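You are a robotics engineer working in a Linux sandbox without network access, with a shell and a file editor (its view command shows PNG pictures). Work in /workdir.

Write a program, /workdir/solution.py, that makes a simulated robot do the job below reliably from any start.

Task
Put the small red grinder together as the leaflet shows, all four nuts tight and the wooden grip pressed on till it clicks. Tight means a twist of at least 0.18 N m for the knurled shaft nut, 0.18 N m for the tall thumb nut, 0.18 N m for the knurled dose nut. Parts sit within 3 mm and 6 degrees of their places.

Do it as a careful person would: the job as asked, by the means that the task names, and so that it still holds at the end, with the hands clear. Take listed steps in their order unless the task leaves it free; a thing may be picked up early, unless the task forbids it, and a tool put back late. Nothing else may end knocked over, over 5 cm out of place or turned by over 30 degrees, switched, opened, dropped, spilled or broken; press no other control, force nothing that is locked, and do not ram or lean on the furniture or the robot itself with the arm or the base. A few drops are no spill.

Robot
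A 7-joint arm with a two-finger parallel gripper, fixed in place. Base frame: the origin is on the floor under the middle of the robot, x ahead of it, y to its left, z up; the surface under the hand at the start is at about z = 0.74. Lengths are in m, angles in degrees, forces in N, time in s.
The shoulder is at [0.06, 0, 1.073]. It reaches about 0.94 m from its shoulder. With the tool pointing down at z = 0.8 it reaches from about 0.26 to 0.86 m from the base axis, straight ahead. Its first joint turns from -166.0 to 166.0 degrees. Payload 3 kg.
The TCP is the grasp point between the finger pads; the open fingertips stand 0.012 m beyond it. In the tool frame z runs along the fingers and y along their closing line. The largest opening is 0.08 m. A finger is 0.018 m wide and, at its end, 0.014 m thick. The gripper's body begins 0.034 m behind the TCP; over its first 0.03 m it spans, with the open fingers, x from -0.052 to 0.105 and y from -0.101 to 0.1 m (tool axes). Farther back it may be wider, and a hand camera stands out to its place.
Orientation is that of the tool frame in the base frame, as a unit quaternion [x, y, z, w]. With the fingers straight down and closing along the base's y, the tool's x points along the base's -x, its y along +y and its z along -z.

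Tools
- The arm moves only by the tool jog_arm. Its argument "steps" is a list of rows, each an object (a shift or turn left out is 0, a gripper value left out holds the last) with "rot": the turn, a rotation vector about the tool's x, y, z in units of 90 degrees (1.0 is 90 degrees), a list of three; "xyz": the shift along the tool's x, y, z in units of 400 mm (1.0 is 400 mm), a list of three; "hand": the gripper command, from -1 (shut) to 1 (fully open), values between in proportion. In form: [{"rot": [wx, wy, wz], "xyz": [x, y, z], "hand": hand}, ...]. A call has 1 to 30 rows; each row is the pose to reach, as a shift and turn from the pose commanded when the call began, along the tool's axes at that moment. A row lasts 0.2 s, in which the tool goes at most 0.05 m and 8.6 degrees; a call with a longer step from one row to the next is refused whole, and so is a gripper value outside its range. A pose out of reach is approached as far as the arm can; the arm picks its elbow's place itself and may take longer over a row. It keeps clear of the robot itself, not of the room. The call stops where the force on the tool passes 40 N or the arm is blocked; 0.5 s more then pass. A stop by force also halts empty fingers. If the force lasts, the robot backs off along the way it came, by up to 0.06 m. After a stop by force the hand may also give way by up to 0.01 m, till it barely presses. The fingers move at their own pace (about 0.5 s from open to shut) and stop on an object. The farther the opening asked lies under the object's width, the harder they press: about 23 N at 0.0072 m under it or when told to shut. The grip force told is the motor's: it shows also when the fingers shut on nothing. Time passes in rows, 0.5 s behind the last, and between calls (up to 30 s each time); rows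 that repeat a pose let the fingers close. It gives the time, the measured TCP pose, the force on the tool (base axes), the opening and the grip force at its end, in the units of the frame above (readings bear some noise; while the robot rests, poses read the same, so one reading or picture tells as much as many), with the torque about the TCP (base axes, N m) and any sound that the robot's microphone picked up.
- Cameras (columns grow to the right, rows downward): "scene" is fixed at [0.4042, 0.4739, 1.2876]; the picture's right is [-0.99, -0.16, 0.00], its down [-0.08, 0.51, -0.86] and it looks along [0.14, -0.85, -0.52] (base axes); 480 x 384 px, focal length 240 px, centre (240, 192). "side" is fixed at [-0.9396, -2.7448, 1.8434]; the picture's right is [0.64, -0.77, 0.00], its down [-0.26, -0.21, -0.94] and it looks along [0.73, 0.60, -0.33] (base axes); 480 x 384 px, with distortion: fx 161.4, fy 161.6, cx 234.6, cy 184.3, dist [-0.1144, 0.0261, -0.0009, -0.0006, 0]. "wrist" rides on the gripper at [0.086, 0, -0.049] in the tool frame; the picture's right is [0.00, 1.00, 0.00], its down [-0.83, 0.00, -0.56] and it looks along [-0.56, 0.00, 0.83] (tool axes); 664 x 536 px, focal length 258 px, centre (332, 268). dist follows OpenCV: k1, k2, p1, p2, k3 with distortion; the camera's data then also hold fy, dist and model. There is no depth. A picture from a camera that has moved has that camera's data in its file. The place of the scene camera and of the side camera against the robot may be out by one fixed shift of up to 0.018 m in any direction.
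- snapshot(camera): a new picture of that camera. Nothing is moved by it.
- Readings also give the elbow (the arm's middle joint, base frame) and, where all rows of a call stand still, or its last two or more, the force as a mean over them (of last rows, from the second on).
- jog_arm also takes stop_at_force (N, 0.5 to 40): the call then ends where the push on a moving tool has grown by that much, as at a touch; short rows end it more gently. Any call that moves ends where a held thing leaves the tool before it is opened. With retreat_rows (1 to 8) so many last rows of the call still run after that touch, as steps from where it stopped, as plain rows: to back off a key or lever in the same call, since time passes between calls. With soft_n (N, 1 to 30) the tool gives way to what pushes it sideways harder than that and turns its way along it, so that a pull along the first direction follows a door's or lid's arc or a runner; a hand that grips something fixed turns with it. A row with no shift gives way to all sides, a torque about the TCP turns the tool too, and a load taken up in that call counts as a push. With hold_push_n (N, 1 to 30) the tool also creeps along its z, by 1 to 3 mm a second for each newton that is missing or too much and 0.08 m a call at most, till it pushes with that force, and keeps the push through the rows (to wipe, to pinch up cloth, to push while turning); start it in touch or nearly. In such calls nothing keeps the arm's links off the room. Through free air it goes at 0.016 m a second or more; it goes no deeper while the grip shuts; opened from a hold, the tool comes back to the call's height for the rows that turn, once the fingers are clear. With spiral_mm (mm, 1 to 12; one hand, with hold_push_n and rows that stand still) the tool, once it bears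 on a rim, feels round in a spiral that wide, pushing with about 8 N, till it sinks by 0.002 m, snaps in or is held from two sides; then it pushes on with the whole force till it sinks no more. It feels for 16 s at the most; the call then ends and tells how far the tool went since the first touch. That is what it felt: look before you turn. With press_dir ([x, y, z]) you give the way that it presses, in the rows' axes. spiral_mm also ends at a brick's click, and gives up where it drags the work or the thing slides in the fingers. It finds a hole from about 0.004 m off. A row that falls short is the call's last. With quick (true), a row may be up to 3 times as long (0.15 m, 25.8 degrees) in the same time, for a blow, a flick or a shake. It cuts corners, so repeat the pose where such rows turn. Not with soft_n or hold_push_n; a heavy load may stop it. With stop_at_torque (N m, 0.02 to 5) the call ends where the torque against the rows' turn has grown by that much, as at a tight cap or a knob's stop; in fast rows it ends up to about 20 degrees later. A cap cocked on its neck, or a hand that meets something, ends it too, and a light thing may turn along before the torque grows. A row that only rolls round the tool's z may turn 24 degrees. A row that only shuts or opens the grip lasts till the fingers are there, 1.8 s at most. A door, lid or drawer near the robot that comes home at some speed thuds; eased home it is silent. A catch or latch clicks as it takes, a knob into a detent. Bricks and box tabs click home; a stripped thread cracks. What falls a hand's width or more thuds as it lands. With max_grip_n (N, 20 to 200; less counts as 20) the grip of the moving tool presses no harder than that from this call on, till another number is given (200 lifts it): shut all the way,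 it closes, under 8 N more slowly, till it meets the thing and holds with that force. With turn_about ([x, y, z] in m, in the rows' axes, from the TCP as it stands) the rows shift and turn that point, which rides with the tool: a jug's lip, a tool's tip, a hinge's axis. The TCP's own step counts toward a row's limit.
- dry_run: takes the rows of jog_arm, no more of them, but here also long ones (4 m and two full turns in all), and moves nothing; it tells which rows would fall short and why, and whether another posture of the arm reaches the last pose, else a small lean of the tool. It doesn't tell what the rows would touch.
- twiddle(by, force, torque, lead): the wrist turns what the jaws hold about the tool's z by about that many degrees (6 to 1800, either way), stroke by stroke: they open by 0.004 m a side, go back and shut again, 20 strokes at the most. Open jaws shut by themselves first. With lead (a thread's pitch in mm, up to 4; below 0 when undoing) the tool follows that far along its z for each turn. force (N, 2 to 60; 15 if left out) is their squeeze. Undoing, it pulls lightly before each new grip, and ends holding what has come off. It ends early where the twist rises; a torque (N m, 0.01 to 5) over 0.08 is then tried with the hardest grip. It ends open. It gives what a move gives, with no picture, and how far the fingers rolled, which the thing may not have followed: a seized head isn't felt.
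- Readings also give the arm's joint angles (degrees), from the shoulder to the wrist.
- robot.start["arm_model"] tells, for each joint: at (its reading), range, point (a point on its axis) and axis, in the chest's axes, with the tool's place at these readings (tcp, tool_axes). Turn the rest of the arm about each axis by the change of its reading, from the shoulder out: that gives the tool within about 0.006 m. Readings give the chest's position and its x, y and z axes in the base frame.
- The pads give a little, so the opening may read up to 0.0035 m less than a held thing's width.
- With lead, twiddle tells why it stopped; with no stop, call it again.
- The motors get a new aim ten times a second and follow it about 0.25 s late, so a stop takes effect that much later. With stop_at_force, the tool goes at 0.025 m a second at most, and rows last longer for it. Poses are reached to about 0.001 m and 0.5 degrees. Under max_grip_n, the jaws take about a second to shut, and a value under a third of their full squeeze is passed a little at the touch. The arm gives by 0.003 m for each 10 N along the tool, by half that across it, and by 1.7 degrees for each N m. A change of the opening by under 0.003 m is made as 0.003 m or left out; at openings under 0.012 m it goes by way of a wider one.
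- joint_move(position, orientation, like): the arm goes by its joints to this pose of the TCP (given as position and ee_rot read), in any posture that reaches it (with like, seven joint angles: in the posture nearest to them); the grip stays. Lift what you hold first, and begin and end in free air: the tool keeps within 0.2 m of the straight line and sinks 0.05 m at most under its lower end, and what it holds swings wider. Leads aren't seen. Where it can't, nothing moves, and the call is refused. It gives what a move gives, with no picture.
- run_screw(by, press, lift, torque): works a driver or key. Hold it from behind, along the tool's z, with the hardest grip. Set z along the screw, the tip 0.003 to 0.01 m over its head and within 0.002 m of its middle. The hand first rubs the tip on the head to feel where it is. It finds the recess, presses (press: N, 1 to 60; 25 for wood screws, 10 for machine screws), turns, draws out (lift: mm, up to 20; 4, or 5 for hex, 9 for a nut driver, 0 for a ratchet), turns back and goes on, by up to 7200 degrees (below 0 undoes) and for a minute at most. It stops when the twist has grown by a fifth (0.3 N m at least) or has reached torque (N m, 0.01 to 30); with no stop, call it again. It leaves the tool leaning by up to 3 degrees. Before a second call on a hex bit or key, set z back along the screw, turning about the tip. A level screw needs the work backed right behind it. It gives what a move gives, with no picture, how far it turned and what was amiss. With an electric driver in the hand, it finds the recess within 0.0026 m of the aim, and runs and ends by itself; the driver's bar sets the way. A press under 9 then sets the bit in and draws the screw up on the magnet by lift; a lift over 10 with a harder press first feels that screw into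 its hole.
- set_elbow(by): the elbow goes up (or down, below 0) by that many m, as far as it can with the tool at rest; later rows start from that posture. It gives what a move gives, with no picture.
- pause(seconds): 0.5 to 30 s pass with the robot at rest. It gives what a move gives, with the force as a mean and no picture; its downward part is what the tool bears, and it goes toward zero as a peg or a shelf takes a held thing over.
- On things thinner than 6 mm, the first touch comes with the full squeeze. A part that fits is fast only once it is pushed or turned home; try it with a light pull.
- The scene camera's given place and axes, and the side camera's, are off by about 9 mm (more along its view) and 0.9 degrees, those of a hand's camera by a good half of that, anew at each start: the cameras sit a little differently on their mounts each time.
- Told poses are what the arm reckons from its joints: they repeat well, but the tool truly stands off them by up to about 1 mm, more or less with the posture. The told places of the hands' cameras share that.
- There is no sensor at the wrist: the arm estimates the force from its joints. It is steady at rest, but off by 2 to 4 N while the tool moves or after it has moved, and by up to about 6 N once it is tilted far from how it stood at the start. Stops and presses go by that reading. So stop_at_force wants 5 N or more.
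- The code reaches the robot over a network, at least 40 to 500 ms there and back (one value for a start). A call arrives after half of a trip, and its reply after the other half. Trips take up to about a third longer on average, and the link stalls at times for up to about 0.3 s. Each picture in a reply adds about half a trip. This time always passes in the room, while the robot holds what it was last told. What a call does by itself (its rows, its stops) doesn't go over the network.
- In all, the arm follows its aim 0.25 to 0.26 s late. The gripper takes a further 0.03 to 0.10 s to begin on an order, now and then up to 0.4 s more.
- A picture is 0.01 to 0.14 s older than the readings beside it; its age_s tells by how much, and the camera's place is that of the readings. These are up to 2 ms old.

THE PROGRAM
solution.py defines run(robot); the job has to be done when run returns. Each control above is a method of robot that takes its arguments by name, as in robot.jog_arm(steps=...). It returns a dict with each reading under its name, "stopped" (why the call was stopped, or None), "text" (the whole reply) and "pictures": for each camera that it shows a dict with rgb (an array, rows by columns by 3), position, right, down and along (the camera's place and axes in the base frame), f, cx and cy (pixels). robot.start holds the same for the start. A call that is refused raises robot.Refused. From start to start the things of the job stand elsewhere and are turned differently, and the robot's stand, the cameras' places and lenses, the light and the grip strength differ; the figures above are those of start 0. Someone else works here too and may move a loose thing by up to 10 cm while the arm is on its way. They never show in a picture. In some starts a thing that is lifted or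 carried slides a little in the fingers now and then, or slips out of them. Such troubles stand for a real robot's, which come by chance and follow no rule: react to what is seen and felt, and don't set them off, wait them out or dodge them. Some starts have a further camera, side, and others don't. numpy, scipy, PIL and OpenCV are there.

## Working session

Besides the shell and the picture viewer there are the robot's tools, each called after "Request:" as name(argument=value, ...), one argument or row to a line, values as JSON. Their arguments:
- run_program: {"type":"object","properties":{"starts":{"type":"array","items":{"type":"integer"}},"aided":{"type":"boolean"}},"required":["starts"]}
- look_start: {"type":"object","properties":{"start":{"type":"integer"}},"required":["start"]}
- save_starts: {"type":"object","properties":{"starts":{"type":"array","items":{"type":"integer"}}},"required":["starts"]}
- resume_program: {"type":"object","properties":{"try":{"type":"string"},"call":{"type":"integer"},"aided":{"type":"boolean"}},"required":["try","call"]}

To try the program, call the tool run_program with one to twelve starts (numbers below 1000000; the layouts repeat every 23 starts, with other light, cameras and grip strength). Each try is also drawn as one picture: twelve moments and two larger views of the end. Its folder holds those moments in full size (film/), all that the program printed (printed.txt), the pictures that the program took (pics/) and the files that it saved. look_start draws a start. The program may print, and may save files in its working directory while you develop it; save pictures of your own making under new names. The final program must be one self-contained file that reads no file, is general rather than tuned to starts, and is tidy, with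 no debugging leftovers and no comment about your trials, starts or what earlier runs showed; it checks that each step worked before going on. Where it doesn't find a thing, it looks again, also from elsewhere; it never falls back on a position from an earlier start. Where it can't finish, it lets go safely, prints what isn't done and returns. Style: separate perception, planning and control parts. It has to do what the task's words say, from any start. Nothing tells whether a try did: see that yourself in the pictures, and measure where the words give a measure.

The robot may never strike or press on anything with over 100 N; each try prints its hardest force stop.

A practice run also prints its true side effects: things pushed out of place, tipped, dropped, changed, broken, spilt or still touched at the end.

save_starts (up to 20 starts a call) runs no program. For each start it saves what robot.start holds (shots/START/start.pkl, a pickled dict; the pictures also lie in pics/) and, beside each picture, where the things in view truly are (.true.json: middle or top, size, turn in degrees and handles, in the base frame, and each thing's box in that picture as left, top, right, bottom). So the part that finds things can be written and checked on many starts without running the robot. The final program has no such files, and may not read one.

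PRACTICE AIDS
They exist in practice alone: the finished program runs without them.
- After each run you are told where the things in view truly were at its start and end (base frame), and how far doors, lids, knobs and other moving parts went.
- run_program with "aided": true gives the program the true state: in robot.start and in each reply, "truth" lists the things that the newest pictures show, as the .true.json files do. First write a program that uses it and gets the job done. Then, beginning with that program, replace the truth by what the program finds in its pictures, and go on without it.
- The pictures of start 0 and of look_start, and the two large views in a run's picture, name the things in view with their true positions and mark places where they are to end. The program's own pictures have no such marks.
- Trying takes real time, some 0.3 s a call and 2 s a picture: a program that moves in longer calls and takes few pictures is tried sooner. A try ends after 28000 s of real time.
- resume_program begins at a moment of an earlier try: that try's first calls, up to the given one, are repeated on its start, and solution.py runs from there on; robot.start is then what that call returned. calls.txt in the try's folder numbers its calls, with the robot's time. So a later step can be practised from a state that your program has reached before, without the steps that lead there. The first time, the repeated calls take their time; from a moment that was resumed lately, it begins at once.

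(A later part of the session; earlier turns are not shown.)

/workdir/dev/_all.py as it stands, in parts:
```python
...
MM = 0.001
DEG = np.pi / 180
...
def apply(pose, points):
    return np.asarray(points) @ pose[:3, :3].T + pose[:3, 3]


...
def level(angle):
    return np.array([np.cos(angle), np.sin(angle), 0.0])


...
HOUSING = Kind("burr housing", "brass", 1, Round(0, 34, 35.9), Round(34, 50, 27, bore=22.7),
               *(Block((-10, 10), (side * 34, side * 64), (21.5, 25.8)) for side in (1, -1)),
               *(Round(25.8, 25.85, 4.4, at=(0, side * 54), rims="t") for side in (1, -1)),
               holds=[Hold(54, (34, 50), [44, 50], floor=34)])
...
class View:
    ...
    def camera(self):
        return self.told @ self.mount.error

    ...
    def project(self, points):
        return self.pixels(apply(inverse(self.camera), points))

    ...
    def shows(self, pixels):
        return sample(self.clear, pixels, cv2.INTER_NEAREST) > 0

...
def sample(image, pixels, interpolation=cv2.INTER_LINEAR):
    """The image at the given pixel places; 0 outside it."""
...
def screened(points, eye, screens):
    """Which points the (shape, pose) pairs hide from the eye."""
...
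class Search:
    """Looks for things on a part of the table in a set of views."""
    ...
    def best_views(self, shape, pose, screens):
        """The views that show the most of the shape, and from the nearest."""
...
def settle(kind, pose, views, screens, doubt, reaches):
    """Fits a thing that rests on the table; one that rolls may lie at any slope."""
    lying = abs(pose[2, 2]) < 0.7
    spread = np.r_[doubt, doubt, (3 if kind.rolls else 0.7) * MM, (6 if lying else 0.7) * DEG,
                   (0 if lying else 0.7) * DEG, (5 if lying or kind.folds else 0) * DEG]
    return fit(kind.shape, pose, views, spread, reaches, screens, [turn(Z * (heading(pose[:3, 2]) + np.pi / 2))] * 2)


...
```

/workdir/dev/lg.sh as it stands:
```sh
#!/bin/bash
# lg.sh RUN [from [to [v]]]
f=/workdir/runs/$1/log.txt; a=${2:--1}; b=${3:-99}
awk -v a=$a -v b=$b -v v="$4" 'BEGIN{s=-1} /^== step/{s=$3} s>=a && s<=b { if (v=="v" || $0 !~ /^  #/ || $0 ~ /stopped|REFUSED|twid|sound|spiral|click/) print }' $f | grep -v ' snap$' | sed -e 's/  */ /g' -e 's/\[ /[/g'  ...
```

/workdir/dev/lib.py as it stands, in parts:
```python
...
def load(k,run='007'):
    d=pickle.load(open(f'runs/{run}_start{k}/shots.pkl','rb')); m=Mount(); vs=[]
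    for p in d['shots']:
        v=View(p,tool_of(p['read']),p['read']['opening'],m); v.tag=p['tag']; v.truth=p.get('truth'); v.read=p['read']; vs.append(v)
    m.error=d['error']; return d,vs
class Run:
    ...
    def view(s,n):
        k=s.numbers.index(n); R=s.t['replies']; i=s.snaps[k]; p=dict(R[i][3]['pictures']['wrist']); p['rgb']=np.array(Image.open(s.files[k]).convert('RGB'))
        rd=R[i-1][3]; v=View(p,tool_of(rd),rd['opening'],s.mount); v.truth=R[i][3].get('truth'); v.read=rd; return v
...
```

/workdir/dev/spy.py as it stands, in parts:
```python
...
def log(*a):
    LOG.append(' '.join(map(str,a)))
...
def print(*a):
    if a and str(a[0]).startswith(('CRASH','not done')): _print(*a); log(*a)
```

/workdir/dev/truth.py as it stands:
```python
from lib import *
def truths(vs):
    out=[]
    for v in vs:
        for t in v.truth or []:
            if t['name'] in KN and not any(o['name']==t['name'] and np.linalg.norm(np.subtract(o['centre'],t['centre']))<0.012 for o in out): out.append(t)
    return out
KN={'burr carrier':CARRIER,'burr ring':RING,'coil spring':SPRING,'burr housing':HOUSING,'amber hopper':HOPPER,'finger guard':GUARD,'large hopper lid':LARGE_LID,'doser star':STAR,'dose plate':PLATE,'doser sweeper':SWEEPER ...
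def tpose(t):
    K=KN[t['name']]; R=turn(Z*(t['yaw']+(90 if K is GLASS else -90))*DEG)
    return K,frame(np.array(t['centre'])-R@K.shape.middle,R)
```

View /workdir/v/a.png

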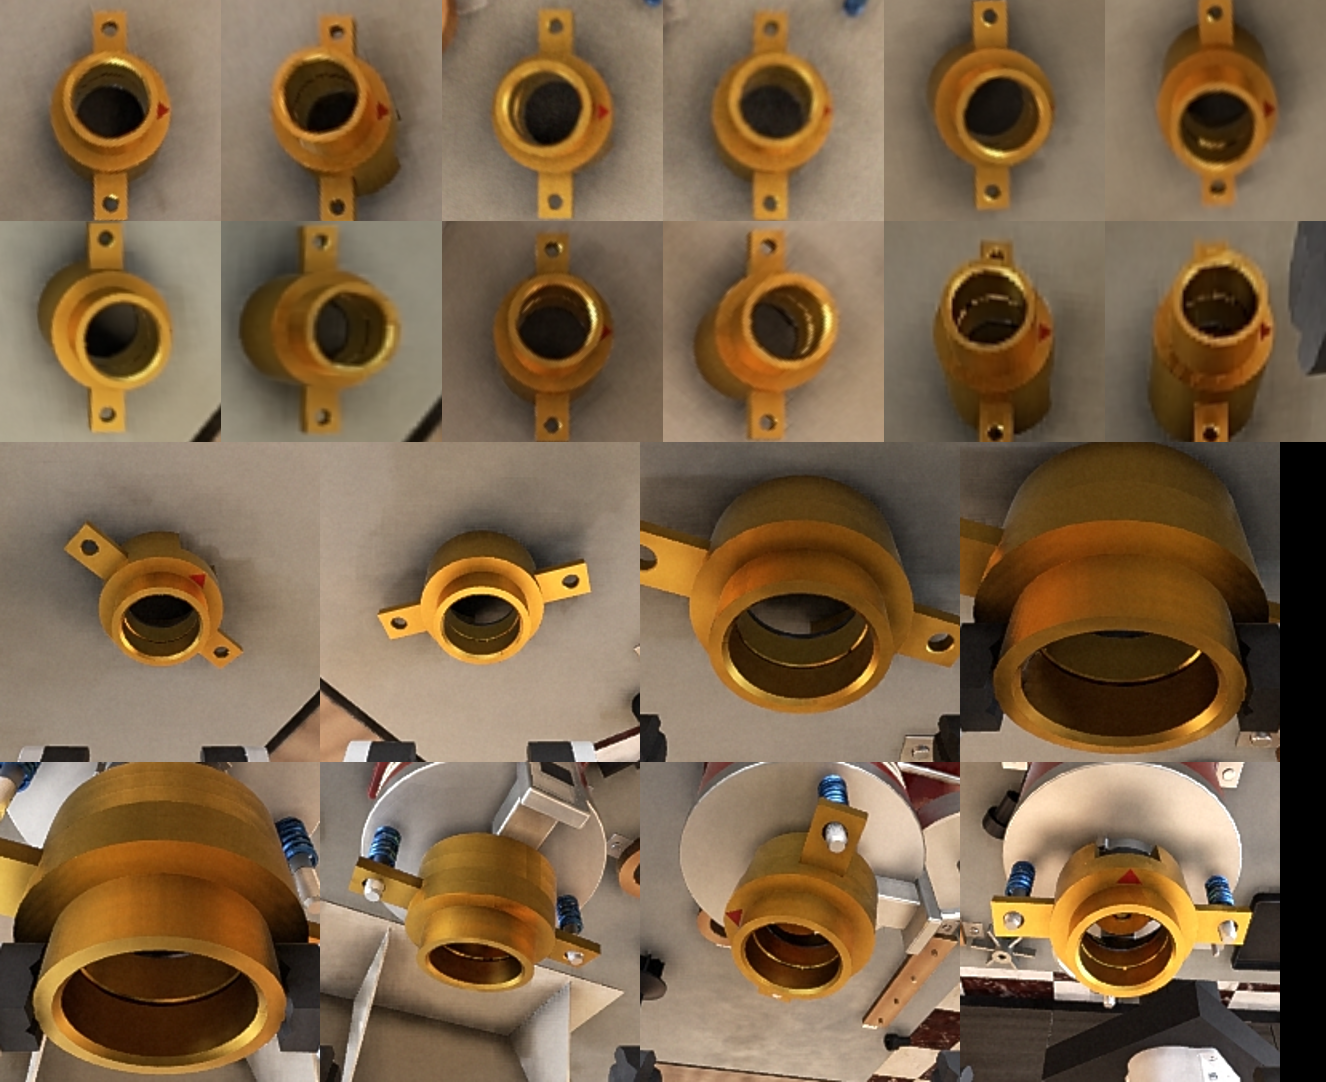

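```bash
cd /workdir
cat > dev/t.py <<'E'
from truth import *
def sides(pose,v):
    out=[]
    for side in (1,-1):
        pts=apply(pose,np.array([side*31*level(a*DEG)+34.3*Z for a in (0,-22,22)])*MM)
        if (v.shows(v.project(pts))&~screened(pts,v.camera[:3,3],[(HOUSING.shape,pose)])).all():
            c=np.log(sample(v.rgb,v.project(pts))+8.); r=c[:,0]-c[:,1]; out.append(r[0]-r[1:].max())
        else: out.append(None)
    return out
for k in range(12):
    d,vs=load(k); t=[t for t in truths(vs) if t['name']=='burr housing'][0]; K,T=tpose(t)
    S=Search(d['body'],vs); bv=S.best_views(K.shape,T,[]); T=settle(K,T,bv,[],2*MM,(4,3,2,1.5))
    print(k,[[None if x is None else round(float(x),2) for x in sides(T,v)] for v in bv])
for k in range(8):
    r=Run(f'014_start{k}'); n0=r.states[5]['n']; o=[]
    for n in [n for n in r.numbers if n>n0][:4]:
        v=r.view(n); t=[t for t in v.truth if t['name']=='burr housing']
        if t: K,T=tpose(t[0]); T=settle(K,T,[v],[],1*MM,(4,3,2,1.5)); o.append([None if x is None else round(float(x),2) for x in sides(T,v)])
    print(k,o)
E
python3 dev/t.py; W=170 dev/lg.sh 014_start1 11 11 v | head -60
```

```text
0 [[0.89, -0.03], [0.76, None], [None, -0.03]]
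1 [[None, -0.05], [None, -0.07], [None, -0.05]]
2 [[0.71, None], [0.63, None], [0.61, None]]
3 [[0.99, None], [None, -0.08], [0.82, None]]
4 [[0.97, None], [None, -0.04], [0.7, None]]
5 [[None, -0.03], [0.75, -0.05], [None, -0.03]]
6 [[None, -0.09], [None, -0.04], [None, 0.03]]
7 [[None, -0.05], [None, -0.01], [None, -0.06]]
8 [[0.76, None], [0.7, None], [0.72, None]]
9 [[0.84, None], [0.79, None], [0.34, None]]
10 [[0.93, None], [None, -0.0], [None, -0.01]]
11 [[0.77, None], [0.47, None], [0.69, None]]
0 [[1.05, None], [None, 0.03], [None, -0.03], [None, -0.06]]
1 [[None, -0.04], [None, -0.1], [None, -0.1], [None, None]]
2 [[0.74, None], [0.48, None], [0.94, None], [0.92, None]]
3 [[1.02, None], [None, 0.0], [None, -0.08], [None, None]]
4 [[0.79, None], [None, -0.07], [None, -0.04], [None, -0.03]]
5 [[None, -0.06], [1.03, None], [None, None], [None, None]]
6 [[None, -0.04], [0.59, None], [None, -0.08], [None, -0.14]]
7 [[None, -0.0], [0.56, None], [None, 0.02], [None, -0.06]]
== step 11 dose nut (call 544)
 #545 [15] t1546 [192.2 478.6 141.8] l0 F[-1.1 1.2 -1.] o34.8 g0 q[3 29 -6 108 4 44 -45]
 #548 [18] t1553 [140.4 506.3 141.9] l0 F[-0.8 1.2 0.3] o34.8 g0 q[-13 38 15 93 -12 50 -154]
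 confirm small lid True s0.79 n2 d[3.9 1.2 -0.6] r[-0.1 0. 0.] TRUTH off[1.7 -1.6 -0.4] tilt0 yaw-88
 confirm dose nut True s1.13 n2 d[2.7 1.4 0.5] r[-0.1 0.2 -0.] TRUTH off[0. -0.2 -0.4] tilt0 yaw-128
 plan 0s dose nut direct 0.0 [c0.0 lean0 w28 o41 at[156.9 477.2 9.4] q[0 46 0 99 0 35 -50]] -> [c0.0 lean0 w28 o41 at[112. -0. 162.] q[46 10 0 133 0 37 -28]]
 #551 [1] h41 t1556 [140.2 506. 142.1] l0 F[-1.1 1.1 0.3] o40.8 g0 q[-13 38 15 93 -12 50 -154]
 #552 [16] t1560 [157. 476.9 135.] l0 F[-1.5 0.4 0.2] o40.8 g0 q[5 33 -5 102 4 46 -52]
 #553 [16, 8] t1564 [157. 477.6 55.6] l0 F[-1.3 1.7 0.9] o40.8 g0 q[4 41 -4 101 4 38 -52]
 confirm dose nut True s1.13 n3 d[-0.5 -1. 0.9] r[-0. 0.1 0.] TRUTH off[0.3 0.1 -0.6] tilt0 yaw-128
 #556 [1] t1567 [156.2 476.6 47.7] l0 F[-2. 0.4 0.3] o40.8 g0 q[4 42 -4 101 4 37 -52]
 #557 [11, 6.0] t1570 [156.6 476.8 16.] l0 F[-0.7 1.5 0.1] o40.8 g0 q[4 46 -3 100 4 34 -52]
 #558 [1] h0 t1571 [156.7 476.7 16.] l0 F[-0.5 1.4 0.] o27.4 g24 q[4 46 -3 100 4 34 -52]
 grip dose nut s0.78 n116 o27.4 d[-0.3 0.5 -0.2] r[0. 0.1 0.] TRUTH off[1.2 0.1 -0.8] tilt0 yaw-128
 #561 [7, 12] t1575 [156.4 477. 40.5] l0 F[-1.3 1.2 -0.2] o27.4 g23 q[4 43 -4 101 4 36 -52]
 #562 [22] t1580 [96.7 45. 201.3] l0 F[-0.4 0. -0.4] o0.0 g14 q[30 8 12 129 -3 43 -28] heard: thud stopped in row 21: the held thing left the tool; the commanded pose is 
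 SETBACK the dose nut has slipped
 #563 [3] t1582 [154.3 87.7 200.8] l0 F[-1.1 0.7 0.] o0.0 g14 q[26 0 10 139 0 40 -44]
 #566 [18] t1589 [-1.4 80.5 251.2] l0 F[-1. 1.7 -1.1] o0.0 g15 q[20 21 21 104 -9 57 -156]
 #569 [10] t1594 [77.9 184.7 194.9] l24 F[-0.9 -0.3 -0.8] o0.0 g15 q[10 21 13 111 19 61 -129]
 #570 [2] t1595 [78.2 184.5 154.6] l24 F[0.9 0. -0.7] o0.0 g14 q[10 25 13 112 19 57 -130]
 search 0.5 0s found ['dose nut[59 124 9]'] missing []
 #573 [4] t1599 [50.1 158.2 142.3] l1 F[-1.2 -0.1 0.] o0.0 g14 q[25 23 6 117 -4 40 -106]
 #576 [30] t1608 [62.2 119.9 201.7] l12 F[-0.6 -0.4 -0.5] o0.0 g14 q[42 17 -11 116 18 53 59]
 #577 [2] t1609 [62.3 120.6 146.2] l12 F[0.1 -1.4 0.1] o0.0 g14 q[41 22 -10 118 21 46 56]
 plan 0s dose nut direct 0.3 [c0.2 lean10 w28 o41 at[58. 124.1 9.7] q[28 39 4 113 11 33 -128]] -> [c0.1 lean10 w28 o41 at[112. -0. 162.] q[45 8 1 138 13 27 -50]]
 #580 [1] h41 t1612 [62.5 120. 145.8] l12 F[-0.7 -0.1 -1.1] o41.2 g0 q[41 22 -10 118 22 46 56]
 #581 [30] t1619 [58.5 124.7 196.6] l10 F[-1.3 -0.3 -0.6] o41.2 g0 q[23 18 10 115 8 53 -110]
 #582 [2] t1620 [58.1 124.1 197.] l10 F[-1.3 -0.2 -0.8] o41.2 g0 q[21 18 12 115 7 52 -123]
 #583 [28, 8] t1627 [58.2 124.8 57.] l10 F[-0.6 0.3 -0.4] o41.2 g0 q[23 33 10 115 6 37 -124]
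 confirm dose nut True s1.13 n3 d[1. -0.2 0.7] r[0.1 -0.2 -0.] TRUTH off[0.5 -0.2 -1.] tilt0 yaw-65
 #586 [1] t1630 [58.8 124.5 49.2] l10 F[-1.4 0.2 0.1] o41.2 g0 q[23 34 10 115 6 36 -124]
 #587 [11, 6.0] t1633 [58.1 124.8 16.7] l10 F[-0.9 -1.1 0.4] o41.2 g0 q[23 39 10 114 5 33 -124]
 #588 [1] h0 t1634 [58.3 124.8 16.7] l10 F[-0.7 -1. 0.3] o27.0 g24 q[23 39 10 114 5 33 -124]
 grip dose nut s0.67 n113 o27.0 d[0.1 0.5 0.3] r[0. 0.1 -0.] TRUTH off[0.3 -0.2 -0.7] tilt0 yaw-65
 #591 [7, 12] t1638 [58.5 124.3 41.6] l10 F[-1.5 0.2 -1.1] o27.0 g24 q[22 35 10 115 5 35 -124]
 #592 [18] t1642 [113.5 -0.4 220.6] l10 F[-0.4 -0.9 -1.5] o27.0 g24 q[33 1 13 137 10 34 -47]
 #593 [2] t1644 [112.1 0.8 184.9] l10 F[-0.4 -0.7 0.3] o27.0 g25 q[33 6 13 138 10 29 -47]
 track s0.92 
 #596 [1] t1647 [112.3 0.6 177.6] l10 F[-0.4 -0.1 -0.4] o27.0 g24 q[33 7 13 138 10 28 -47]
 #597 [5, 6.0] t1649 [111.8 1.1 170.4] l10 F[0. 0.3 0.8] o26.8 g24 q[32 8 13 138 10 27 -47] stopped in row 5 (force)
 #598 [1] h41 t1650 [111.8 1.1 170.5] l10 F[0.1 0.3 0.6] o40.8 g0 q[32 8 13 138 10 27 -47]
 #599 [9, 12] t1653 [112.4 1.1 204.8] l10 F[-0.1 0.9 -1.] o40.8 g0 q[32 3 13 138 10 32 -47]
 #600 [1] t1654 [114.7 6.1 230.4] l12 F[-1. 0.9 -1.] o40.8 g0 q[32 -1 13 138 13 33 -46]
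 #603 [12] t1659 [107.4 2.7 230.4] l12 F[0.4 -0.8 -1.8] o40.8 g0 q[28 6 15 126 11 54 -124]
 body d[1.4 0.5 0.2] r[-0. -0.3 0.1]
 inspect dose nut s0.75 d[0.2 0.4 0.4] r[0.3 0.2 -0.] 
 #606 [1] h40 t1662 [107.3 2.5 230.6] l12 F[0.2 -1.2 -2.2] o40.8 g0 q[28 6 15 126 11 54 -124]
 #607 [13] t1666 [111.4 -0.3 219.9] l0 F[-1.3 0. 0.2] o40.8 g0 q[34 4 12 131 -1 45 -28]
 #608 [1] t1667 [112.4 0.2 199.5] l0 F[-0.8 -0.1 0.2] o40.8 g0 q[34 6 12 132 -2 42 -27]
 #609 [7, 6.0] t1669 [112.5 0.2 174.5] l0 F[-0.8 1.1 0.1] o40.8 g0 q[34 9 12 133 -3 38 -26]
 #610 twid[1800, 20, 0.3, np.float64(1.25)] t1730 [111.9 0.6 171.6] l1 F[-1.5 0.7 0.2] o39.6 g0 q[37 9 10 133 -4 38 105] fingers rolled: 1030.0 strokes: 7
 #611 twid[1800, 20, 0.3, np.float64(1.25)] t1800 [112. 0.5 167.5] l1 F[-2. -0.3 1.2] o39.6 g0 q[34 10 12 133 -5 37 96] fingers rolled: 1070.0 strokes: 7
 #612 twid[1800, 20, 0.3, np.float64(1.25)] t1822 [112. 0.9 167.8] l1 F[-1. 0.6 -0.1] o40.0 g0 q[16 11 30 133 -11 37 -70] fingers rolled: 56.0 strokes: 2 stopped: the twi
 #613 [9, 12] t1825 [112.5 1.1 203.5] l1 F[-1.8 0.5 -0.3] o40.0 g0 q[16 6 31 132 -6 42 -73]
 #614 [10] t1828 [114.5 5.6 223.7] l12 F[-0.9 0.5 -0.8] o40.0 g0 q[15 0 30 139 13 32 -46]
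 #617 [12] t1833 [119.3 0.5 223.7] l12 F[-2.4 0.5 1.2] o40.0 g0 q[17 0 31 138 -15 35 60]
 inspect dose nut s0.74 d[0.1 -0.1 0.3] r[-0.2 1. 0.] 
```

```bash
cd /workdir && W=190 dev/lg.sh 014_start2 10 10 | head -16; echo; W=190 dev/lg.sh 014_start3 8 10 | head -44; echo;  W=190 dev/lg.sh 014_start2 18 18 v | head -48
```

```text
== step 10 sweeper (call 455)
 confirm grounds tray True s0.88 n2 d[-1.8 2.6 0.2] r[-0.1 -0.8 0.] TRUTH off[0.4 3.7 1.9] tilt0 yaw-82
 plan 0s sweeper direct 3.2 [c0.4 lean15 w22 o35 at[50.4 342.9 6.1] q[4 32 14 130 25 17 78]] -> [c1.6 lean15 w22 o35 at[112. 0. 140.] q[60 -1 0 153 -33 23 -94]]
 confirm sweeper True s0.80 n3 d[0. -0.5 -0.7] r[-0.1 0.1 -0.1] TRUTH off[-0.3 -1.1 0.1] tilt0 yaw89
 grip sweeper s0.56 n158 o21.1 d[-0.2 -0.1 -0.2] r[0. -0. -0.] TRUTH off[-0.2 -0.2 -0.1] tilt0 yaw97
 track s0.79 TRUTH off[0. -0.4 0.5] tilt1 yaw9
 #481 [15, 6.0] t1364 [111.5 0.5 163.2] l15 F[-0.6 -0.3 0.7] o21.1 g36 q[50 -3 11 153 -30 24 -98] stopped in row 10 (force)
 inspect sweeper s0.69 d[-0.3 -0.1 0.3] r[-0.4 -1.1 7.] TRUTH off[0. -0.1 -0.3] tilt0 yaw8
 inspect sweeper s0.74 d[-0.4 -0. 0.] r[0.1 -0.5 8.2] TRUTH off[0. -0.1 -0.] tilt0 yaw8
 SETBACK the sweeper does not sit right
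 inspect sweeper s0.74 d[0.2 -0.1 0.] r[0. -0.4 -0.1] TRUTH off[-0.1 -0. -0.1] tilt0 yaw8
 plan 0s sweeper direct 4.4 [c1.7 lean14 w22 o35 at[111.7 -0.1 140.1] q[59 -2 0 154 -32 21 -104]] -> [c1.6 lean15 w22 o35 at[112. 0. 140.] q[60 -1 0 153 -33 23 -94]]
 inspect sweeper s0.68 d[-0.4 0.1 0.3] r[0.5 1. 0.3] TRUTH off[0.2 -0.1 -0.4] tilt0 yaw8
 inspect sweeper s0.73 d[0.3 -0.1 -0.5] r[-0.6 -0.3 -0.2] TRUTH off[-0.1 -0. 0.1] tilt0 yaw8
 confirm sweeper True s0.89 n3 d[-0.3 -0.1 -0.5] r[0.2 0.6 -0.2] TRUTH off[-0.1 -0. 0.1] tilt0 yaw8
 grip sweeper s0.29 n123 o21.1 d[0.2 -0.1 0.2] r[0. 0. -0.] TRUTH off[0.3 -0. 0.3] tilt0 yaw12

== step 8 doser star (call 422)
 plan 0s doser star direct 6.0 [c1.4 lean15 w22 o35 at[-146.9 2.2 10.5] q[8 62 4 64 10 62 49]] -> [c3.6 lean15 w22 o35 at[112. 0. 110.] q[24 9 -6 149 -24 9 -138]]
 confirm doser star True s0.77 n3 d[-0.2 0.3 0.7] r[0.1 -0. 0.] TRUTH off[-0.3 -0.3 -0.4] tilt0 yaw196
 grip doser star s0.68 n440 o20.0 d[-0.3 -0.1 -0.1] r[-0.1 -0.2 -0.1] TRUTH off[-0.1 -0.4 -0.5] tilt0 yaw196
 track s0.34 TRUTH off[-1.2 0.1 -0.5] tilt0 yaw67
 SETBACK the doser star has shifted in the fingers
 track s0.27 TRUTH off[-0.3 1. 0.] tilt0 yaw-8
 SETBACK the doser star has shifted in the fingers
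 #459 [21, 5] t1421 [99.9 -168.5 27.7] l0 F[-1.4 -1.5 -1.5] o19.6 g27 q[33 35 3 120 -4 26 -21] stopped in row 17 (force)
 #460 [7, 5] t1423 [99.8 -168.8 27.7] l0 F[-1.1 -0.8 -2.1] o19.6 g27 q[33 35 3 120 -4 26 -22] stopped in row 3 (force)
 search 0.5 0s found ['doser star[99 -169 10]'] missing []
 plan 0s doser star direct 3.9 [c0.1 lean10 w22 o35 at[99.1 -169.6 10.4] q[41 36 -3 114 -9 36 -42]] -> [c2.8 lean10 w22 o35 at[112. 0. 114.] q[24 9 -3 143 -21 24 -101]]
 confirm doser star True s0.76 n3 d[-0.1 -0.5 0.6] r[-0.1 0.1 0.1] TRUTH off[-0.4 0.2 -0.4] tilt0 yaw-53
 grip doser star s0.71 n455 o20.9 d[-0.3 -0.3 -0.1] r[0.1 -0.1 -0.1] TRUTH off[0.1 0.5 -0.4] tilt0 yaw-53
 track s0.84 TRUTH off[-0.6 0.7 -0.6] tilt0 yaw-0
 inspect doser star s0.65 d[-0.2 -0.2 -0.2] r[-0.1 0.1 -0.3] TRUTH off[0. -0.2 0.2] tilt0 yaw-0
== step 9 dose plate (call 505)
 plan 0s dose plate direct 5.4 [c3.5 lean25 w22 o35S at[97.5 295.8 7.7] q[-35 29 18 135 53 20 49]] -> [c1.4 lean25 w22 o35 at[112. 0. 127.] q[24 7 -4 145 -59 22 -75]]
 confirm dose plate True s1.19 n3 d[-0. -0. 0.1] r[-0.1 0.1 -0.] TRUTH off[-0.1 -0.1 -0.7] tilt0 yaw219
 grip dose plate s0.14 n59 o20.2 d[0.3 -0.4 0.6] r[-0. 0.1 -0.] TRUTH off[-0.7 0.2 -0.3] tilt0 yaw219
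 track s0.68 TRUTH off[-0.1 0.8 0.1] tilt1 yaw129
 inspect dose plate s0.70 d[0.1 0.6 0.1] r[0.1 -0. 0.] TRUTH off[-0.2 -0. -0.1] tilt0 yaw129
== step 10 sweeper (call 543)
 plan 0s sweeper direct 2.2 [c0.1 lean10 w22 o35 at[100.8 444.2 6.4] q[-40 33 9 128 16 18 -94]] -> [c2.0 lean10 w22 o35 at[112. 0. 140.] q[19 5 1 146 14 20 -42]]
 confirm sweeper True s0.72 n3 d[-0.4 -0.4 0.4] r[-0.2 -0.1 -0.1] TRUTH off[0. 0.5 -0.8] tilt0 yaw176
 grip sweeper s0.59 n173 o21.0 d[0.1 0.6 0.3] r[-0.1 -0.1 0.2] TRUTH off[-1.1 0.6 -0.5] tilt0 yaw174
 track s0.85 TRUTH off[-0.5 0.7 -0.3] tilt1 yaw178
 #567 [15, 6.0] t1635 [111.7 -0.2 161.3] l10 F[-1.7 -0.3 -1.1] o21.0 g27 q[-7 4 27 146 8 22 -37] stopped in row 11 (force)
 #568 [7, 6.0] t1636 [111.7 -0.3 161.2] l10 F[-1.3 -0.1 -1.] o21.0 g27 q[-7 4 27 146 8 22 -37] stopped in row 3 (force)
 #569 [3, 8, 4] t1642 [112.7 0.1 149.7] l10 F[-1. -0.5 -0.9] o20.2 g27 q[-7 6 27 147 8 19 -38] the tool went since the first touch: [-0.001, -0.0005, -0.0006] stopped in row 3: it sank and b
 #570 [1, 6.0] t1643 [112.3 -0.1 149.7] l10 F[-0.9 -0.7 -1.4] o19.7 g27 q[-7 6 26 146 6 20 -37] stopped in row 1 (force)
 inspect sweeper s0.45 d[-0.4 -0.3 0.5] r[0.1 -0.8 -8.8] TRUTH off[-0.6 -0.1 -0.5] tilt0 yaw163
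 inspect sweeper s0.46 d[-0.5 -0.3 0.2] r[0.7 -0.5 -8.8] TRUTH off[-0.6 -0. -0.2] tilt0 yaw163
 SETBACK the sweeper does not sit right
 inspect sweeper s0.75 d[-0.2 -0. -0.1] r[-0.5 0.5 -8.3] TRUTH off[-0.5 -0.1 -0.2] tilt0 yaw163
 plan 0s sweeper direct 3.3 [c0.9 lean15 w22 o35 at[111.3 -0.3 140.2] q[20 4 0 150 3 10 -5]] -> [c1.3 lean15 w22 o35 at[112. 0. 140.] q[20 4 2 149 20 13 -37]]
 inspect sweeper s0.74 d[0.1 0. 0.] r[0.3 0.1 -0.2] TRUTH off[-0.6 -0. -0.2] tilt0 yaw163
 inspect sweeper s0.76 d[-0.1 -0. -0.] r[-0.2 0.1 0.1] TRUTH off[-0.5 -0. -0.1] tilt0 yaw163
 confirm sweeper True s0.90 n3 d[0.1 0. -0.] r[0.2 -0.1 0.1] TRUTH off[-0.5 -0. -0.1] tilt0 yaw163
 grip sweeper s0.52 n168 o20.9 d[-0. 0.5 -0.1] r[-0.2 -0.2 0.3] TRUTH off[0.4 1.2 -0.2] tilt0 yaw160
 track s0.78 TRUTH off[-0.1 0.4 -0.4] tilt0 yaw177
 inspect sweeper s0.73 d[-0.2 0.8 0.4] r[0.1 -0.1 -2.7] TRUTH off[0.1 -0.2 -0.4] tilt0 yaw177

== step 18 grounds tray (call 782)
 #783 [12] t2069 [146.9 237.7 145.] l12 F[-1.9 -0.5 1.3] o28.4 g0 q[48 1 -21 147 3 44 -176]
 #786 [24] t2076 [206.3 206.3 166.7] l24 F[-1.2 -1.8 -0.1] o28.4 g0 q[49 -6 -18 150 -7 60 -4]
 plan 0s grounds tray direct 6.6 [c2.3 lean5 w2 o16 at[222.5 204.6 5.4] q[4 16 12 168 4 0 -131]] -> [c4.4 lean5 w2 o16S at[176. 0. 24.] q[83 16 -9 164 0 -3 30]]
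 #789 [1] h15 t2080 [206.4 206. 166.6] l24 F[-1.6 -1.7 1.] o15.5 g0 q[49 -6 -18 150 -7 60 -4]
 #790 [19] t2084 [264.7 251.1 52.7] l4 F[-0.8 -0.9 0.] o15.5 g0 q[49 6 -23 168 37 10 -154]
 confirm grounds tray True s0.92 n3 d[1.7 -1.2 1.5] r[0.3 -0.5 -0.1] TRUTH off[-0.1 2.6 1.7] tilt0 yaw-82
 #793 [1] t2087 [265. 251.6 44.8] l5 F[-1.3 -0.9 1.2] o15.5 g0 q[44 9 -17 167 48 10 -163]
 #794 [10, 6.0] t2090 [264.5 251.5 17.6] l5 F[-1.2 -1. 0.6] o15.5 g0 q[37 16 -7 162 66 7 -178] stopped in row 10 (force)
 SETBACK something is in the way to the grounds tray
 #795 [1] h15 t2091 [264.6 251.4 17.5] l5 F[-1.5 -1.1 0.6] o15.5 g0 q[37 16 -7 162 66 7 -178]
 #796 [9, 12] t2093 [264.9 250.7 52.3] l5 F[-1.6 -0.1 0.] o15.5 g0 q[45 6 -19 168 42 10 -158]
 #797 [13] t2097 [147.1 237.2 145.6] l12 F[-1.5 -1.2 0.7] o15.5 g0 q[48 1 -21 147 2 44 -176]
 #800 [24] t2104 [206.6 206.8 166.] l24 F[-1.9 -0.1 1.3] o15.5 g0 q[42 -6 -12 150 -6 59 -6]
 plan 0s grounds tray direct 6.2 [c1.5 lean1 w2 o16 at[222.6 204.7 6.3] q[37 19 0 161 0 -1 75]] -> [c4.8 lean0 w2 o16S at[176. 0. 24.] q[72 15 0 162 0 4 27]]
 #803 [1] h15 t2106 [206.6 206.9 165.9] l24 F[-1.9 -0.1 1.3] o15.5 g0 q[42 -6 -12 150 -6 59 -6]
 #804 [16] t2110 [180.8 158.8 53.6] l1 F[-1.1 -1.3 0.1] o15.5 g0 q[46 10 -6 163 9 6 69]
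 confirm grounds tray True s0.92 n3 d[0. -0.2 0.1] r[0.2 -0.3 0.3] TRUTH off[-0.4 -0.2 1.3] tilt0 yaw-82
 #807 [1] t2113 [180.1 161.1 44.2] l0 F[-2.7 -1.4 0.] o15.5 g0 q[43 12 -3 162 11 5 67]
 #808 [10, 6.0] t2116 [179.3 160.7 17.1] l1 F[-1.4 -0.9 1.] o15.5 g0 q[41 19 -1 161 11 0 66] stopped in row 10 (force)
 #809 [1] h0 t2117 [179.3 160.7 17.2] l1 F[-1.4 -1. 1.3] o2.3 g36 q[41 19 -1 161 11 0 66]
 grip grounds tray s0.68 n271 o2.3 d[-0.2 -0.3 -0.4] r[0.3 0. -0.] TRUTH off[0.2 -0.7 0.6] tilt0 yaw-82
 #812 [7, 12] t2121 [179.5 160.4 42.2] l1 F[-1.7 -0.8 -0.4] o2.3 g36 q[45 13 -5 162 10 5 67]
 #813 [17] t2125 [266. -49.3 221.5] l0 F[-0.9 0.3 0.] o2.3 g36 q[76 -34 1 169 1 45 31]
 #814 [30, 8] t2132 [265.7 -50. 73.6] l0 F[-1. -2.1 -0.2] o2.3 g36 q[74 1 3 171 0 8 32]
 #815 [4, 8] t2133 [265.9 -49. 54.3] l0 F[-1.4 -1.4 -0.1] o2.3 g36 q[77 6 0 170 5 4 28]
 track s0.67 SLID d[-3.6 0.1 1.] r[-0.4 -0.1 0.] TRUTH off[4.9 -0.2 1.] tilt1 yaw0
 #818 [30, 12] t2142 [266.6 -48.4 200.5] l0 F[-1.6 -0.8 -1.1] o2.3 g36 q[76 -30 0 170 1 40 31]
 #819 [7, 12] t2144 [265.7 -48.9 234.2] l0 F[-1.5 -1.2 -0.3] o2.3 g36 q[76 -35 0 168 1 48 31]
 #820 [4] t2146 [269.9 -48.8 234.7] l0 F[-1.1 -1.8 0.2] o2.3 g36 q[76 -36 1 168 1 48 32]
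 #821 [30, 8] t2152 [268.9 -49.3 84.6] l0 F[-1.8 -1.1 0.2] o2.3 g35 q[74 -3 3 172 0 11 32]
 #822 [6, 8] t2154 [269.7 -49.2 54.8] l0 F[-1.2 -0.6 0.7] o2.3 g36 q[74 6 2 170 -4 4 35]
 track s0.79 TRUTH off[4.3 -0.7 1.] tilt0 yaw0
 #825 [1] t2157 [269.5 -47.7 48.7] l0 F[-1.5 -0.6 -0.1] o2.3 g36 q[74 7 1 170 -5 3 35]
 #826 [7, 6.0] t2159 [269.1 -48.3 36.5] l0 F[-1.5 -1.2 0.2] o2.3 g36 q[77 11 0 169 -1 0 33]
 #827 [25, 6.0] t2165 [219.1 -47.5 36.9] l0 F[-0.7 -1.7 0.4] o2.3 g36 q[72 14 0 162 -2 4 29]
 #828 [2, 6.0] t2166 [219.6 -48. 33.7] l0 F[-0.7 -1.6 0.5] o2.3 g36 q[72 14 0 162 -2 4 29]
 #829 [1] h16 t2167 [219.2 -48. 32.9] l0 F[-0.9 -0.7 1.2] o16.2 g0 q[72 14 0 162 -2 4 29]
 #830 [8, 12] t2169 [219.1 -48.1 63.6] l0 F[-0.7 -0.8 0.5] o16.2 g0 q[71 7 1 164 -1 9 28]
 #831 [14] t2173 [213.2 -74.4 163.1] l12 F[-1.1 -0.5 0.5] o16.2 g0 q[64 -11 14 160 -16 34 111]
 #834 [20] t2179 [218.5 31.4 177.8] l0 F[-1.6 -0.9 1.1] o16.2 g0 q[64 -23 -6 169 -4 34 -18]
 inspect grounds tray s0.74 d[3.6 0.8 -1.8] r[0.2 0.1 -0.6] TRUTH off[0.6 0.2 1.8] tilt0 yaw0
 #837 [15] t2185 [111.3 140.5 229.8] l24 F[-1.6 -1.4 0.9] o16.2 g0 q[68 -7 -34 140 18 60 -136]
 #838 [2] t2186 [111.5 140.8 168.7] l24 F[-2.1 -0.8 1.6] o16.2 g0 q[68 2 -33 142 25 54 -144]
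 inspect grounds tray s0.72 d[4.3 0.6 -0.6] r[0.6 -0. -1.1] TRUTH off[-0. 0.5 0.6] tilt0 yaw0
 SETBACK the grounds tray does not sit right
 #841 [20] t2193 [172.6 0.4 233.1] l24 F[-1.2 -0.3 0.7] o16.2 g0 q[74 -8 -12 140 0 71 3]
 #844 [15] t2199 [217.7 -73.4 162.] l12 F[-1.6 -1.4 0.4] o16.2 g0 q[73 -11 5 160 -19 34 114]
```

```bash
cd /workdir && W=170 dev/lg.sh 014_start2 18 18 v | tail -n +49 | head -50; echo; W=170 dev/lg.sh 014_start6 5 5 v | tail -32
```

```text
 body d[0.1 1.1 0.6] r[0.1 0.1 -0.]
 inspect grounds tray s0.76 d[-0.5 -0.5 -0.5] r[-0.5 1.4 0.8] TRUTH off[0.2 0.9 1.1] tilt0 yaw0
 plan 0s grounds tray direct 6.2 [c1.8 lean6 w2 o16 at[180. 0.2 22.9] q[87 16 -11 165 3 -6 29]] -> [c4.4 lean5 w2 o16S at[176. 0. 24.] q[83 16 -9 164 0 -3 30]]
 #847 [1] h15 t2202 [217.6 -73.4 162.2] l12 F[-1.4 -1.4 0.3] o16.2 g0 q[74 -11 5 160 -19 34 114]
 #848 [16] t2206 [220.1 -48.7 70.5] l7 F[-1.1 -0.4 0.5] o16.2 g0 q[70 6 -5 165 -36 3 57]
 confirm grounds tray True s0.96 n3 d[-0.1 -0.4 0.2] r[0.1 0.8 -0.7] TRUTH off[0.8 0.4 0.8] tilt0 yaw0
 #851 [1] t2208 [219.7 -48.2 61.5] l5 F[-0.5 -1.8 1.4] o16.2 g0 q[72 8 -5 165 -27 3 50]
 #852 [10, 6.0] t2211 [219.7 -48. 33.2] l5 F[-0.9 -0.6 1.9] o16.2 g0 q[80 16 -14 163 -32 -3 54]
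 #853 [1] h0 t2212 [219.8 -48. 33.4] l5 F[-0.7 -0.7 1.8] o2.3 g36 q[80 16 -14 163 -32 -3 54]
 grip grounds tray s0.56 n254 o2.3 d[-0.5 0.3 -0.8] r[-0.4 -0.4 0.2] TRUTH off[1. 0.4 -0.1] tilt1 yaw-1
 #856 [7, 12] t2216 [220.8 -48.2 55.8] l5 F[-1.2 -2. -3.3] o2.3 g36 q[71 10 -4 164 -27 2 50]
 #857 [30, 12] t2223 [220. -48.3 205.2] l5 F[-1.3 -1.9 0.1] o2.6 g36 q[71 -24 2 166 -2 34 31]
 #858 [10, 12] t2226 [220.5 -47.5 253.7] l5 F[-1.7 -0.3 -0.6] o2.3 g36 q[71 -32 2 163 -2 44 30]
 #859 [5] t2227 [266.4 -47.8 252.6] l5 F[-2.4 -0.3 0.9] o2.3 g36 q[73 -41 5 169 0 48 32]
 #860 [30, 8] t2234 [266.2 -48.9 104.2] l5 F[-0.7 -1.6 0.2] o2.3 g36 q[87 -8 -15 173 -23 12 49]
 #861 [10, 8] t2236 [266.9 -48.1 90.] l5 F[-2.1 -2.2 0.9] o2.3 g36 q[85 -4 -14 173 -26 8 51] stopped in row 5 (force)
 #862 [8, 8] t2237 [267.4 -48.3 89.1] l5 F[-1.2 -0.5 0.9] o2.3 g36 q[84 -4 -14 173 -27 7 52] stopped in row 2 (force)
 SETBACK the arm was stopped on its way
 #863 [30, 12] t2244 [266.5 -48.6 238.] l5 F[-0.7 -1. -0.4] o2.3 g36 q[90 -40 -15 170 -18 46 45]
 #864 [17, 12] t2248 [266.7 -48.4 322.6] l5 F[-1.6 -0.5 0.2] o2.3 g36 q[91 -48 -13 161 -14 63 44]
 #865 [17] t2252 [79.6 272.7 322.5] l4 F[-2.3 -0.7 -0.3] o2.3 g36 q[106 -42 -71 129 -37 71 -82]
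 #866 set_[0.07] t2254 [79. 272.3 322.1] l5 F[-2.2 -0.7 -0.2] o2.3 g36 q[72 -15 -46 131 -7 61 -104]
 #867 [30, 8] t2261 [79.5 272.8 174.6] l5 F[-1.3 -2.2 -0.4] o2.3 g36 q[72 5 -47 140 13 39 -121]
 #868 [27, 8] t2267 [79.3 273.3 44.2] l5 F[-1.1 -2.7 3.3] o2.3 g36 q[60 28 -31 136 44 27 -144]
 SETBACK the arm was stopped on its way
 #869 [16] t2271 [56.3 443.5 169.1] l0 F[-2.2 -1.5 0.] o2.3 g36 q[64 31 -57 119 35 48 -73]
 #870 set_[0.03] t2272 [56.5 443.7 169.3] l0 F[-1.3 -0.6 1.] o2.3 g36 q[45 21 -35 121 18 43 -62]
 #871 [30, 5] t2279 [56.4 443.4 110.1] l0 F[-1.5 -0.5 0.1] o2.3 g36 q[41 28 -30 121 23 36 -66]
 #872 [30, 5] t2286 [56.2 443.7 51.8] l0 F[-0.7 0.9 2.7] o2.3 g36 q[36 35 -25 119 28 31 -69]
 #873 [18, 5] t2290 [56.4 444.5 19.] l0 F[-2.5 -1.2 2.1] o2.3 g36 q[34 39 -22 118 30 28 -70] stopped in row 18 (force)
 #874 [3, 5] t2291 [55.8 443.7 19.2] l0 F[-1.2 -1.6 1.9] o2.3 g36 q[34 39 -22 118 30 28 -70] stopped in row 3 (force)
 #875 [1] h16 t2292 [56.3 443.9 18.5] l0 F[-1.4 -1.3 0.2] o16.2 g0 q[34 40 -22 117 29 29 -69]
 #876 [29, 12] t2299 [55.6 444.2 131.7] l0 F[-1.5 -0.5 0.] o16.2 g0 q[39 25 -30 120 19 39 -62]
 #877 [4] t2301 [136.9 436. 208.8] l1 F[-0.9 -0.3 0.6] o16.2 g0 q[45 4 -39 134 4 43 -38]
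 #880 [18] t2306 [19.1 513.5 208.3] l0 F[-1.1 -0.4 -0.5] o16.2 g0 q[25 26 -20 103 12 52 -161]
 #883 [30] t2315 [10.5 392.9 207.8] l1 F[-1.4 -1.1 1.] o16.2 g0 q[68 27 -56 116 29 53 43]
 #884 [5] t2316 [11.4 372.7 208.8] l0 F[-0.3 -1. -0.1] o16.2 g0 q[77 29 -63 118 33 53 76]
 #885 set_[0.03] t2318 [11.4 372.2 208.9] l0 F[-1.8 0.1 1.2] o16.2 g0 q[52 17 -35 119 13 48 89]
 search 0.5 0s found ['grounds tray[9 481 7]'] missing []
 #888 [6] t2322 [15.8 429.3 159.6] l0 F[-2. -0.3 0.6] o16.2 g0 q[38 25 -26 114 15 44 42]
 #891 [18] t2328 [50.7 512.2 159.9] l0 F[-1.2 -0.2 -0.1] o16.2 g0 q[12 25 -8 111 4 44 -78]
 plan 0s grounds tray direct 4.4 [c0.0 lean6 w2 o16 at[9.2 480.9 7.9] q[5 36 5 122 8 18 -58]] -> [c4.4 lean5 w2 o16S at[176. 0. 24.] q[83 16 -9 164 0 -3 30]]
 #894 [1] h15 t2330 [50.7 512.1 159.6] l0 F[-1.2 -0.3 0.2] o16.2 g0 q[12 25 -8 111 4 44 -78]
 #895 [4] t2332 [60.9 444.1 134.7] l7 F[-1. -1.4 0.6] o16.2 g0 q[15 20 -6 125 14 32 -61]
 #896 [16, 8] t2336 [61.4 444.7 54.8] l6 F[-0.7 -0.9 1.] o16.2 g0 q[14 30 -4 124 18 23 -66]
 confirm grounds tray True s1.03 n3 d[0.7 1.4 -0.3] r[-0.9 0.6 0.1] TRUTH off[0.3 -1. 0.8] tilt0 yaw15
 #899 [1] t2338 [57.6 444. 47.1] l5 F[-1.3 -1.5 1.3] o16.2 g0 q[16 32 -6 122 17 24 -63]
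 #900 [11, 6.0] t2342 [57.5 444.2 17.9] l5 F[-1.2 -0.3 1.1] o16.2 g0 q[15 36 -4 120 17 21 -64] stopped in row 11 (force)
 #901 [1] h0 t2343 [57.5 444.4 18.] l5 F[-1.4 -0.4 1.1] o2.3 g36 q[15 36 -5 120 17 21 -64]
 grip grounds tray s0.70 n263 o2.3 d[-0.1 -0.6 -0.4] r[0.2 -0.3 -0.] TRUTH off[0.6 -1.7 0.3] tilt0 yaw15

 confirm burr housing True s0.88 n3 d[0.2 -0. 0.2] r[-0. -0.2 -0.] TRUTH off[-0.1 0.3 -0.1] tilt11 yaw-180
 #667 [1] t1398 [-5.2 -1.7 247.4] l11 F[-0.6 1.7 -0.3] o67.1 g0 q[-15 35 23 82 -14 77 -90]
 #668 [14, 6.0] t1401 [-4.9 -1.4 206.1] l11 F[-0.8 0.8 1.5] o67.1 g0 q[-15 37 22 85 -15 72 -89]
 #669 [1] h0 t1403 [-4.9 -1.7 205.6] l11 F[-0.8 1.3 -1.] o52.8 g42 q[-15 37 22 84 -15 73 -89]
 grip burr housing s0.77 n494 o52.8 d[-0.5 -0. 0.1] r[-0.3 0.7 0.3] TRUTH off[0.6 0.1 -1.] tilt11 yaw-180
 #672 [7, 12] t1406 [-5.3 -2.1 230.7] l11 F[-1.8 -0.1 -5.1] o52.8 g42 q[-15 36 22 83 -14 75 -90]
 #673 [9, 12] t1408 [-4.9 -2. 270.1] l11 F[-0.5 1.6 -4.1] o52.8 g42 q[-15 34 23 80 -13 80 -90]
 #674 [5] t1410 [0.1 0.9 270.8] l0 F[0.8 1.1 -1.5] o52.8 g42 q[-19 25 24 96 -11 62 -92]
 #675 [8, 8] t1412 [0.2 0.5 233.9] l1 F[0.1 0.6 -3.4] o52.8 g42 q[-19 27 24 98 -12 57 -91]
 track s0.96 TRUTH off[0.1 0.9 -0.8] tilt0 yaw-180
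 #678 [1] t1414 [-0.4 -0.6 226.2] l1 F[-1.1 0.6 -2.5] o52.8 g42 q[-19 28 23 98 -12 57 -91]
 #679 [17, 6.0] t1417 [0.3 -0.6 211.2] l1 F[-1.2 -0.4 -1.9] o52.8 g42 q[-18 29 23 98 -12 55 -91] stopped in row 11 (force)
 #680 [9, 6.0] t1418 [-0.8 0.6 210.9] l1 F[-0.4 1.8 -1.6] o52.8 g41 q[-18 29 23 98 -12 56 -91] stopped in row 4 (force)
 #681 [3, 8, 4] t1435 [-0.8 0.2 210.5] l1 F[-2.7 5.1 5.5] o52.0 g38 q[-19 30 23 98 -13 55 -95] the tool went since the first touch: [0.0, 0.0003, -0.0003]
 #682 [9, 6.0] t1437 [-0.1 -0.1 210.4] l1 F[-3.3 2. -1.3] o52.0 g39 q[-19 30 23 98 -13 56 -94] stopped in row 3 (force)
 #683 [13, 12] t1440 [-0. 0.6 270.3] l1 F[-0.9 0.7 -2.2] o52.0 g39 q[-19 25 24 95 -10 62 -96]
 #684 [4] t1441 [0.1 1.2 270.4] l1 F[-1.1 1.5 -4.2] o52.0 g38 q[-19 25 24 96 -10 61 -92]
 #685 [8, 8] t1444 [-0.6 1.1 233.4] l1 F[-0.6 1.2 -2.2] o52.0 g38 q[-18 27 23 98 -12 57 -92]
 track s0.66 TRUTH off[0.5 1. 0.3] tilt0 yaw-185
 #688 [1] t1446 [0.8 -0.1 226.4] l1 F[-0.4 0.3 -3.8] o52.0 g39 q[-18 28 23 98 -12 56 -91]
 #689 [17, 6.0] t1448 [0.4 -0.2 217.] l0 F[-0.9 2.3 -2.1] o52.0 g38 q[-18 28 23 99 -12 55 -91] stopped in row 8 (force)
 #690 [12, 6.0] t1449 [0.2 -0.2 217.] l1 F[-0.6 0.1 -3.] o52.0 g39 q[-18 28 23 98 -12 55 -91] stopped in row 3 (force)
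 #691 [3, 8, 4] t1454 [-2.9 1.4 211.2] l3 F[-1.5 1.2 -4.1] o52.0 g39 q[-19 30 23 98 -11 55 -94] the tool went since the first touch: [0.003, -0.0014, -0.0057] stopped in 
 #692 [9, 6.0] t1455 [-3.4 1.4 211.] l2 F[0.6 2.8 -3.] o52.0 g38 q[-19 30 23 98 -11 55 -94] stopped in row 3 (force)
 #693 [13, 12] t1458 [-3. 1.1 270.7] l2 F[-1.2 1.6 -4.1] o52.0 g39 q[-20 26 24 94 -9 62 -95]
 #694 [4] t1460 [-0.4 1. 271.1] l1 F[-0.3 2. -2.4] o52.0 g38 q[-19 25 24 95 -10 62 -92]
 #695 [8, 8] t1462 [-0.1 -0.1 233.5] l1 F[-1. 1.7 -3.3] o52.0 g38 q[-18 27 23 98 -12 57 -92]
 track s0.56 SLID d[-2.8 -0.3 -0.8] r[0.4 -4.6 -0.4] TRUTH off[0.5 0.8 -0.6] tilt5 yaw-185
 SETBACK the burr housing cannot be placed as it is held
 SETBACK the burr housing cannot be placed as it is held
ABORT
hardest []
```

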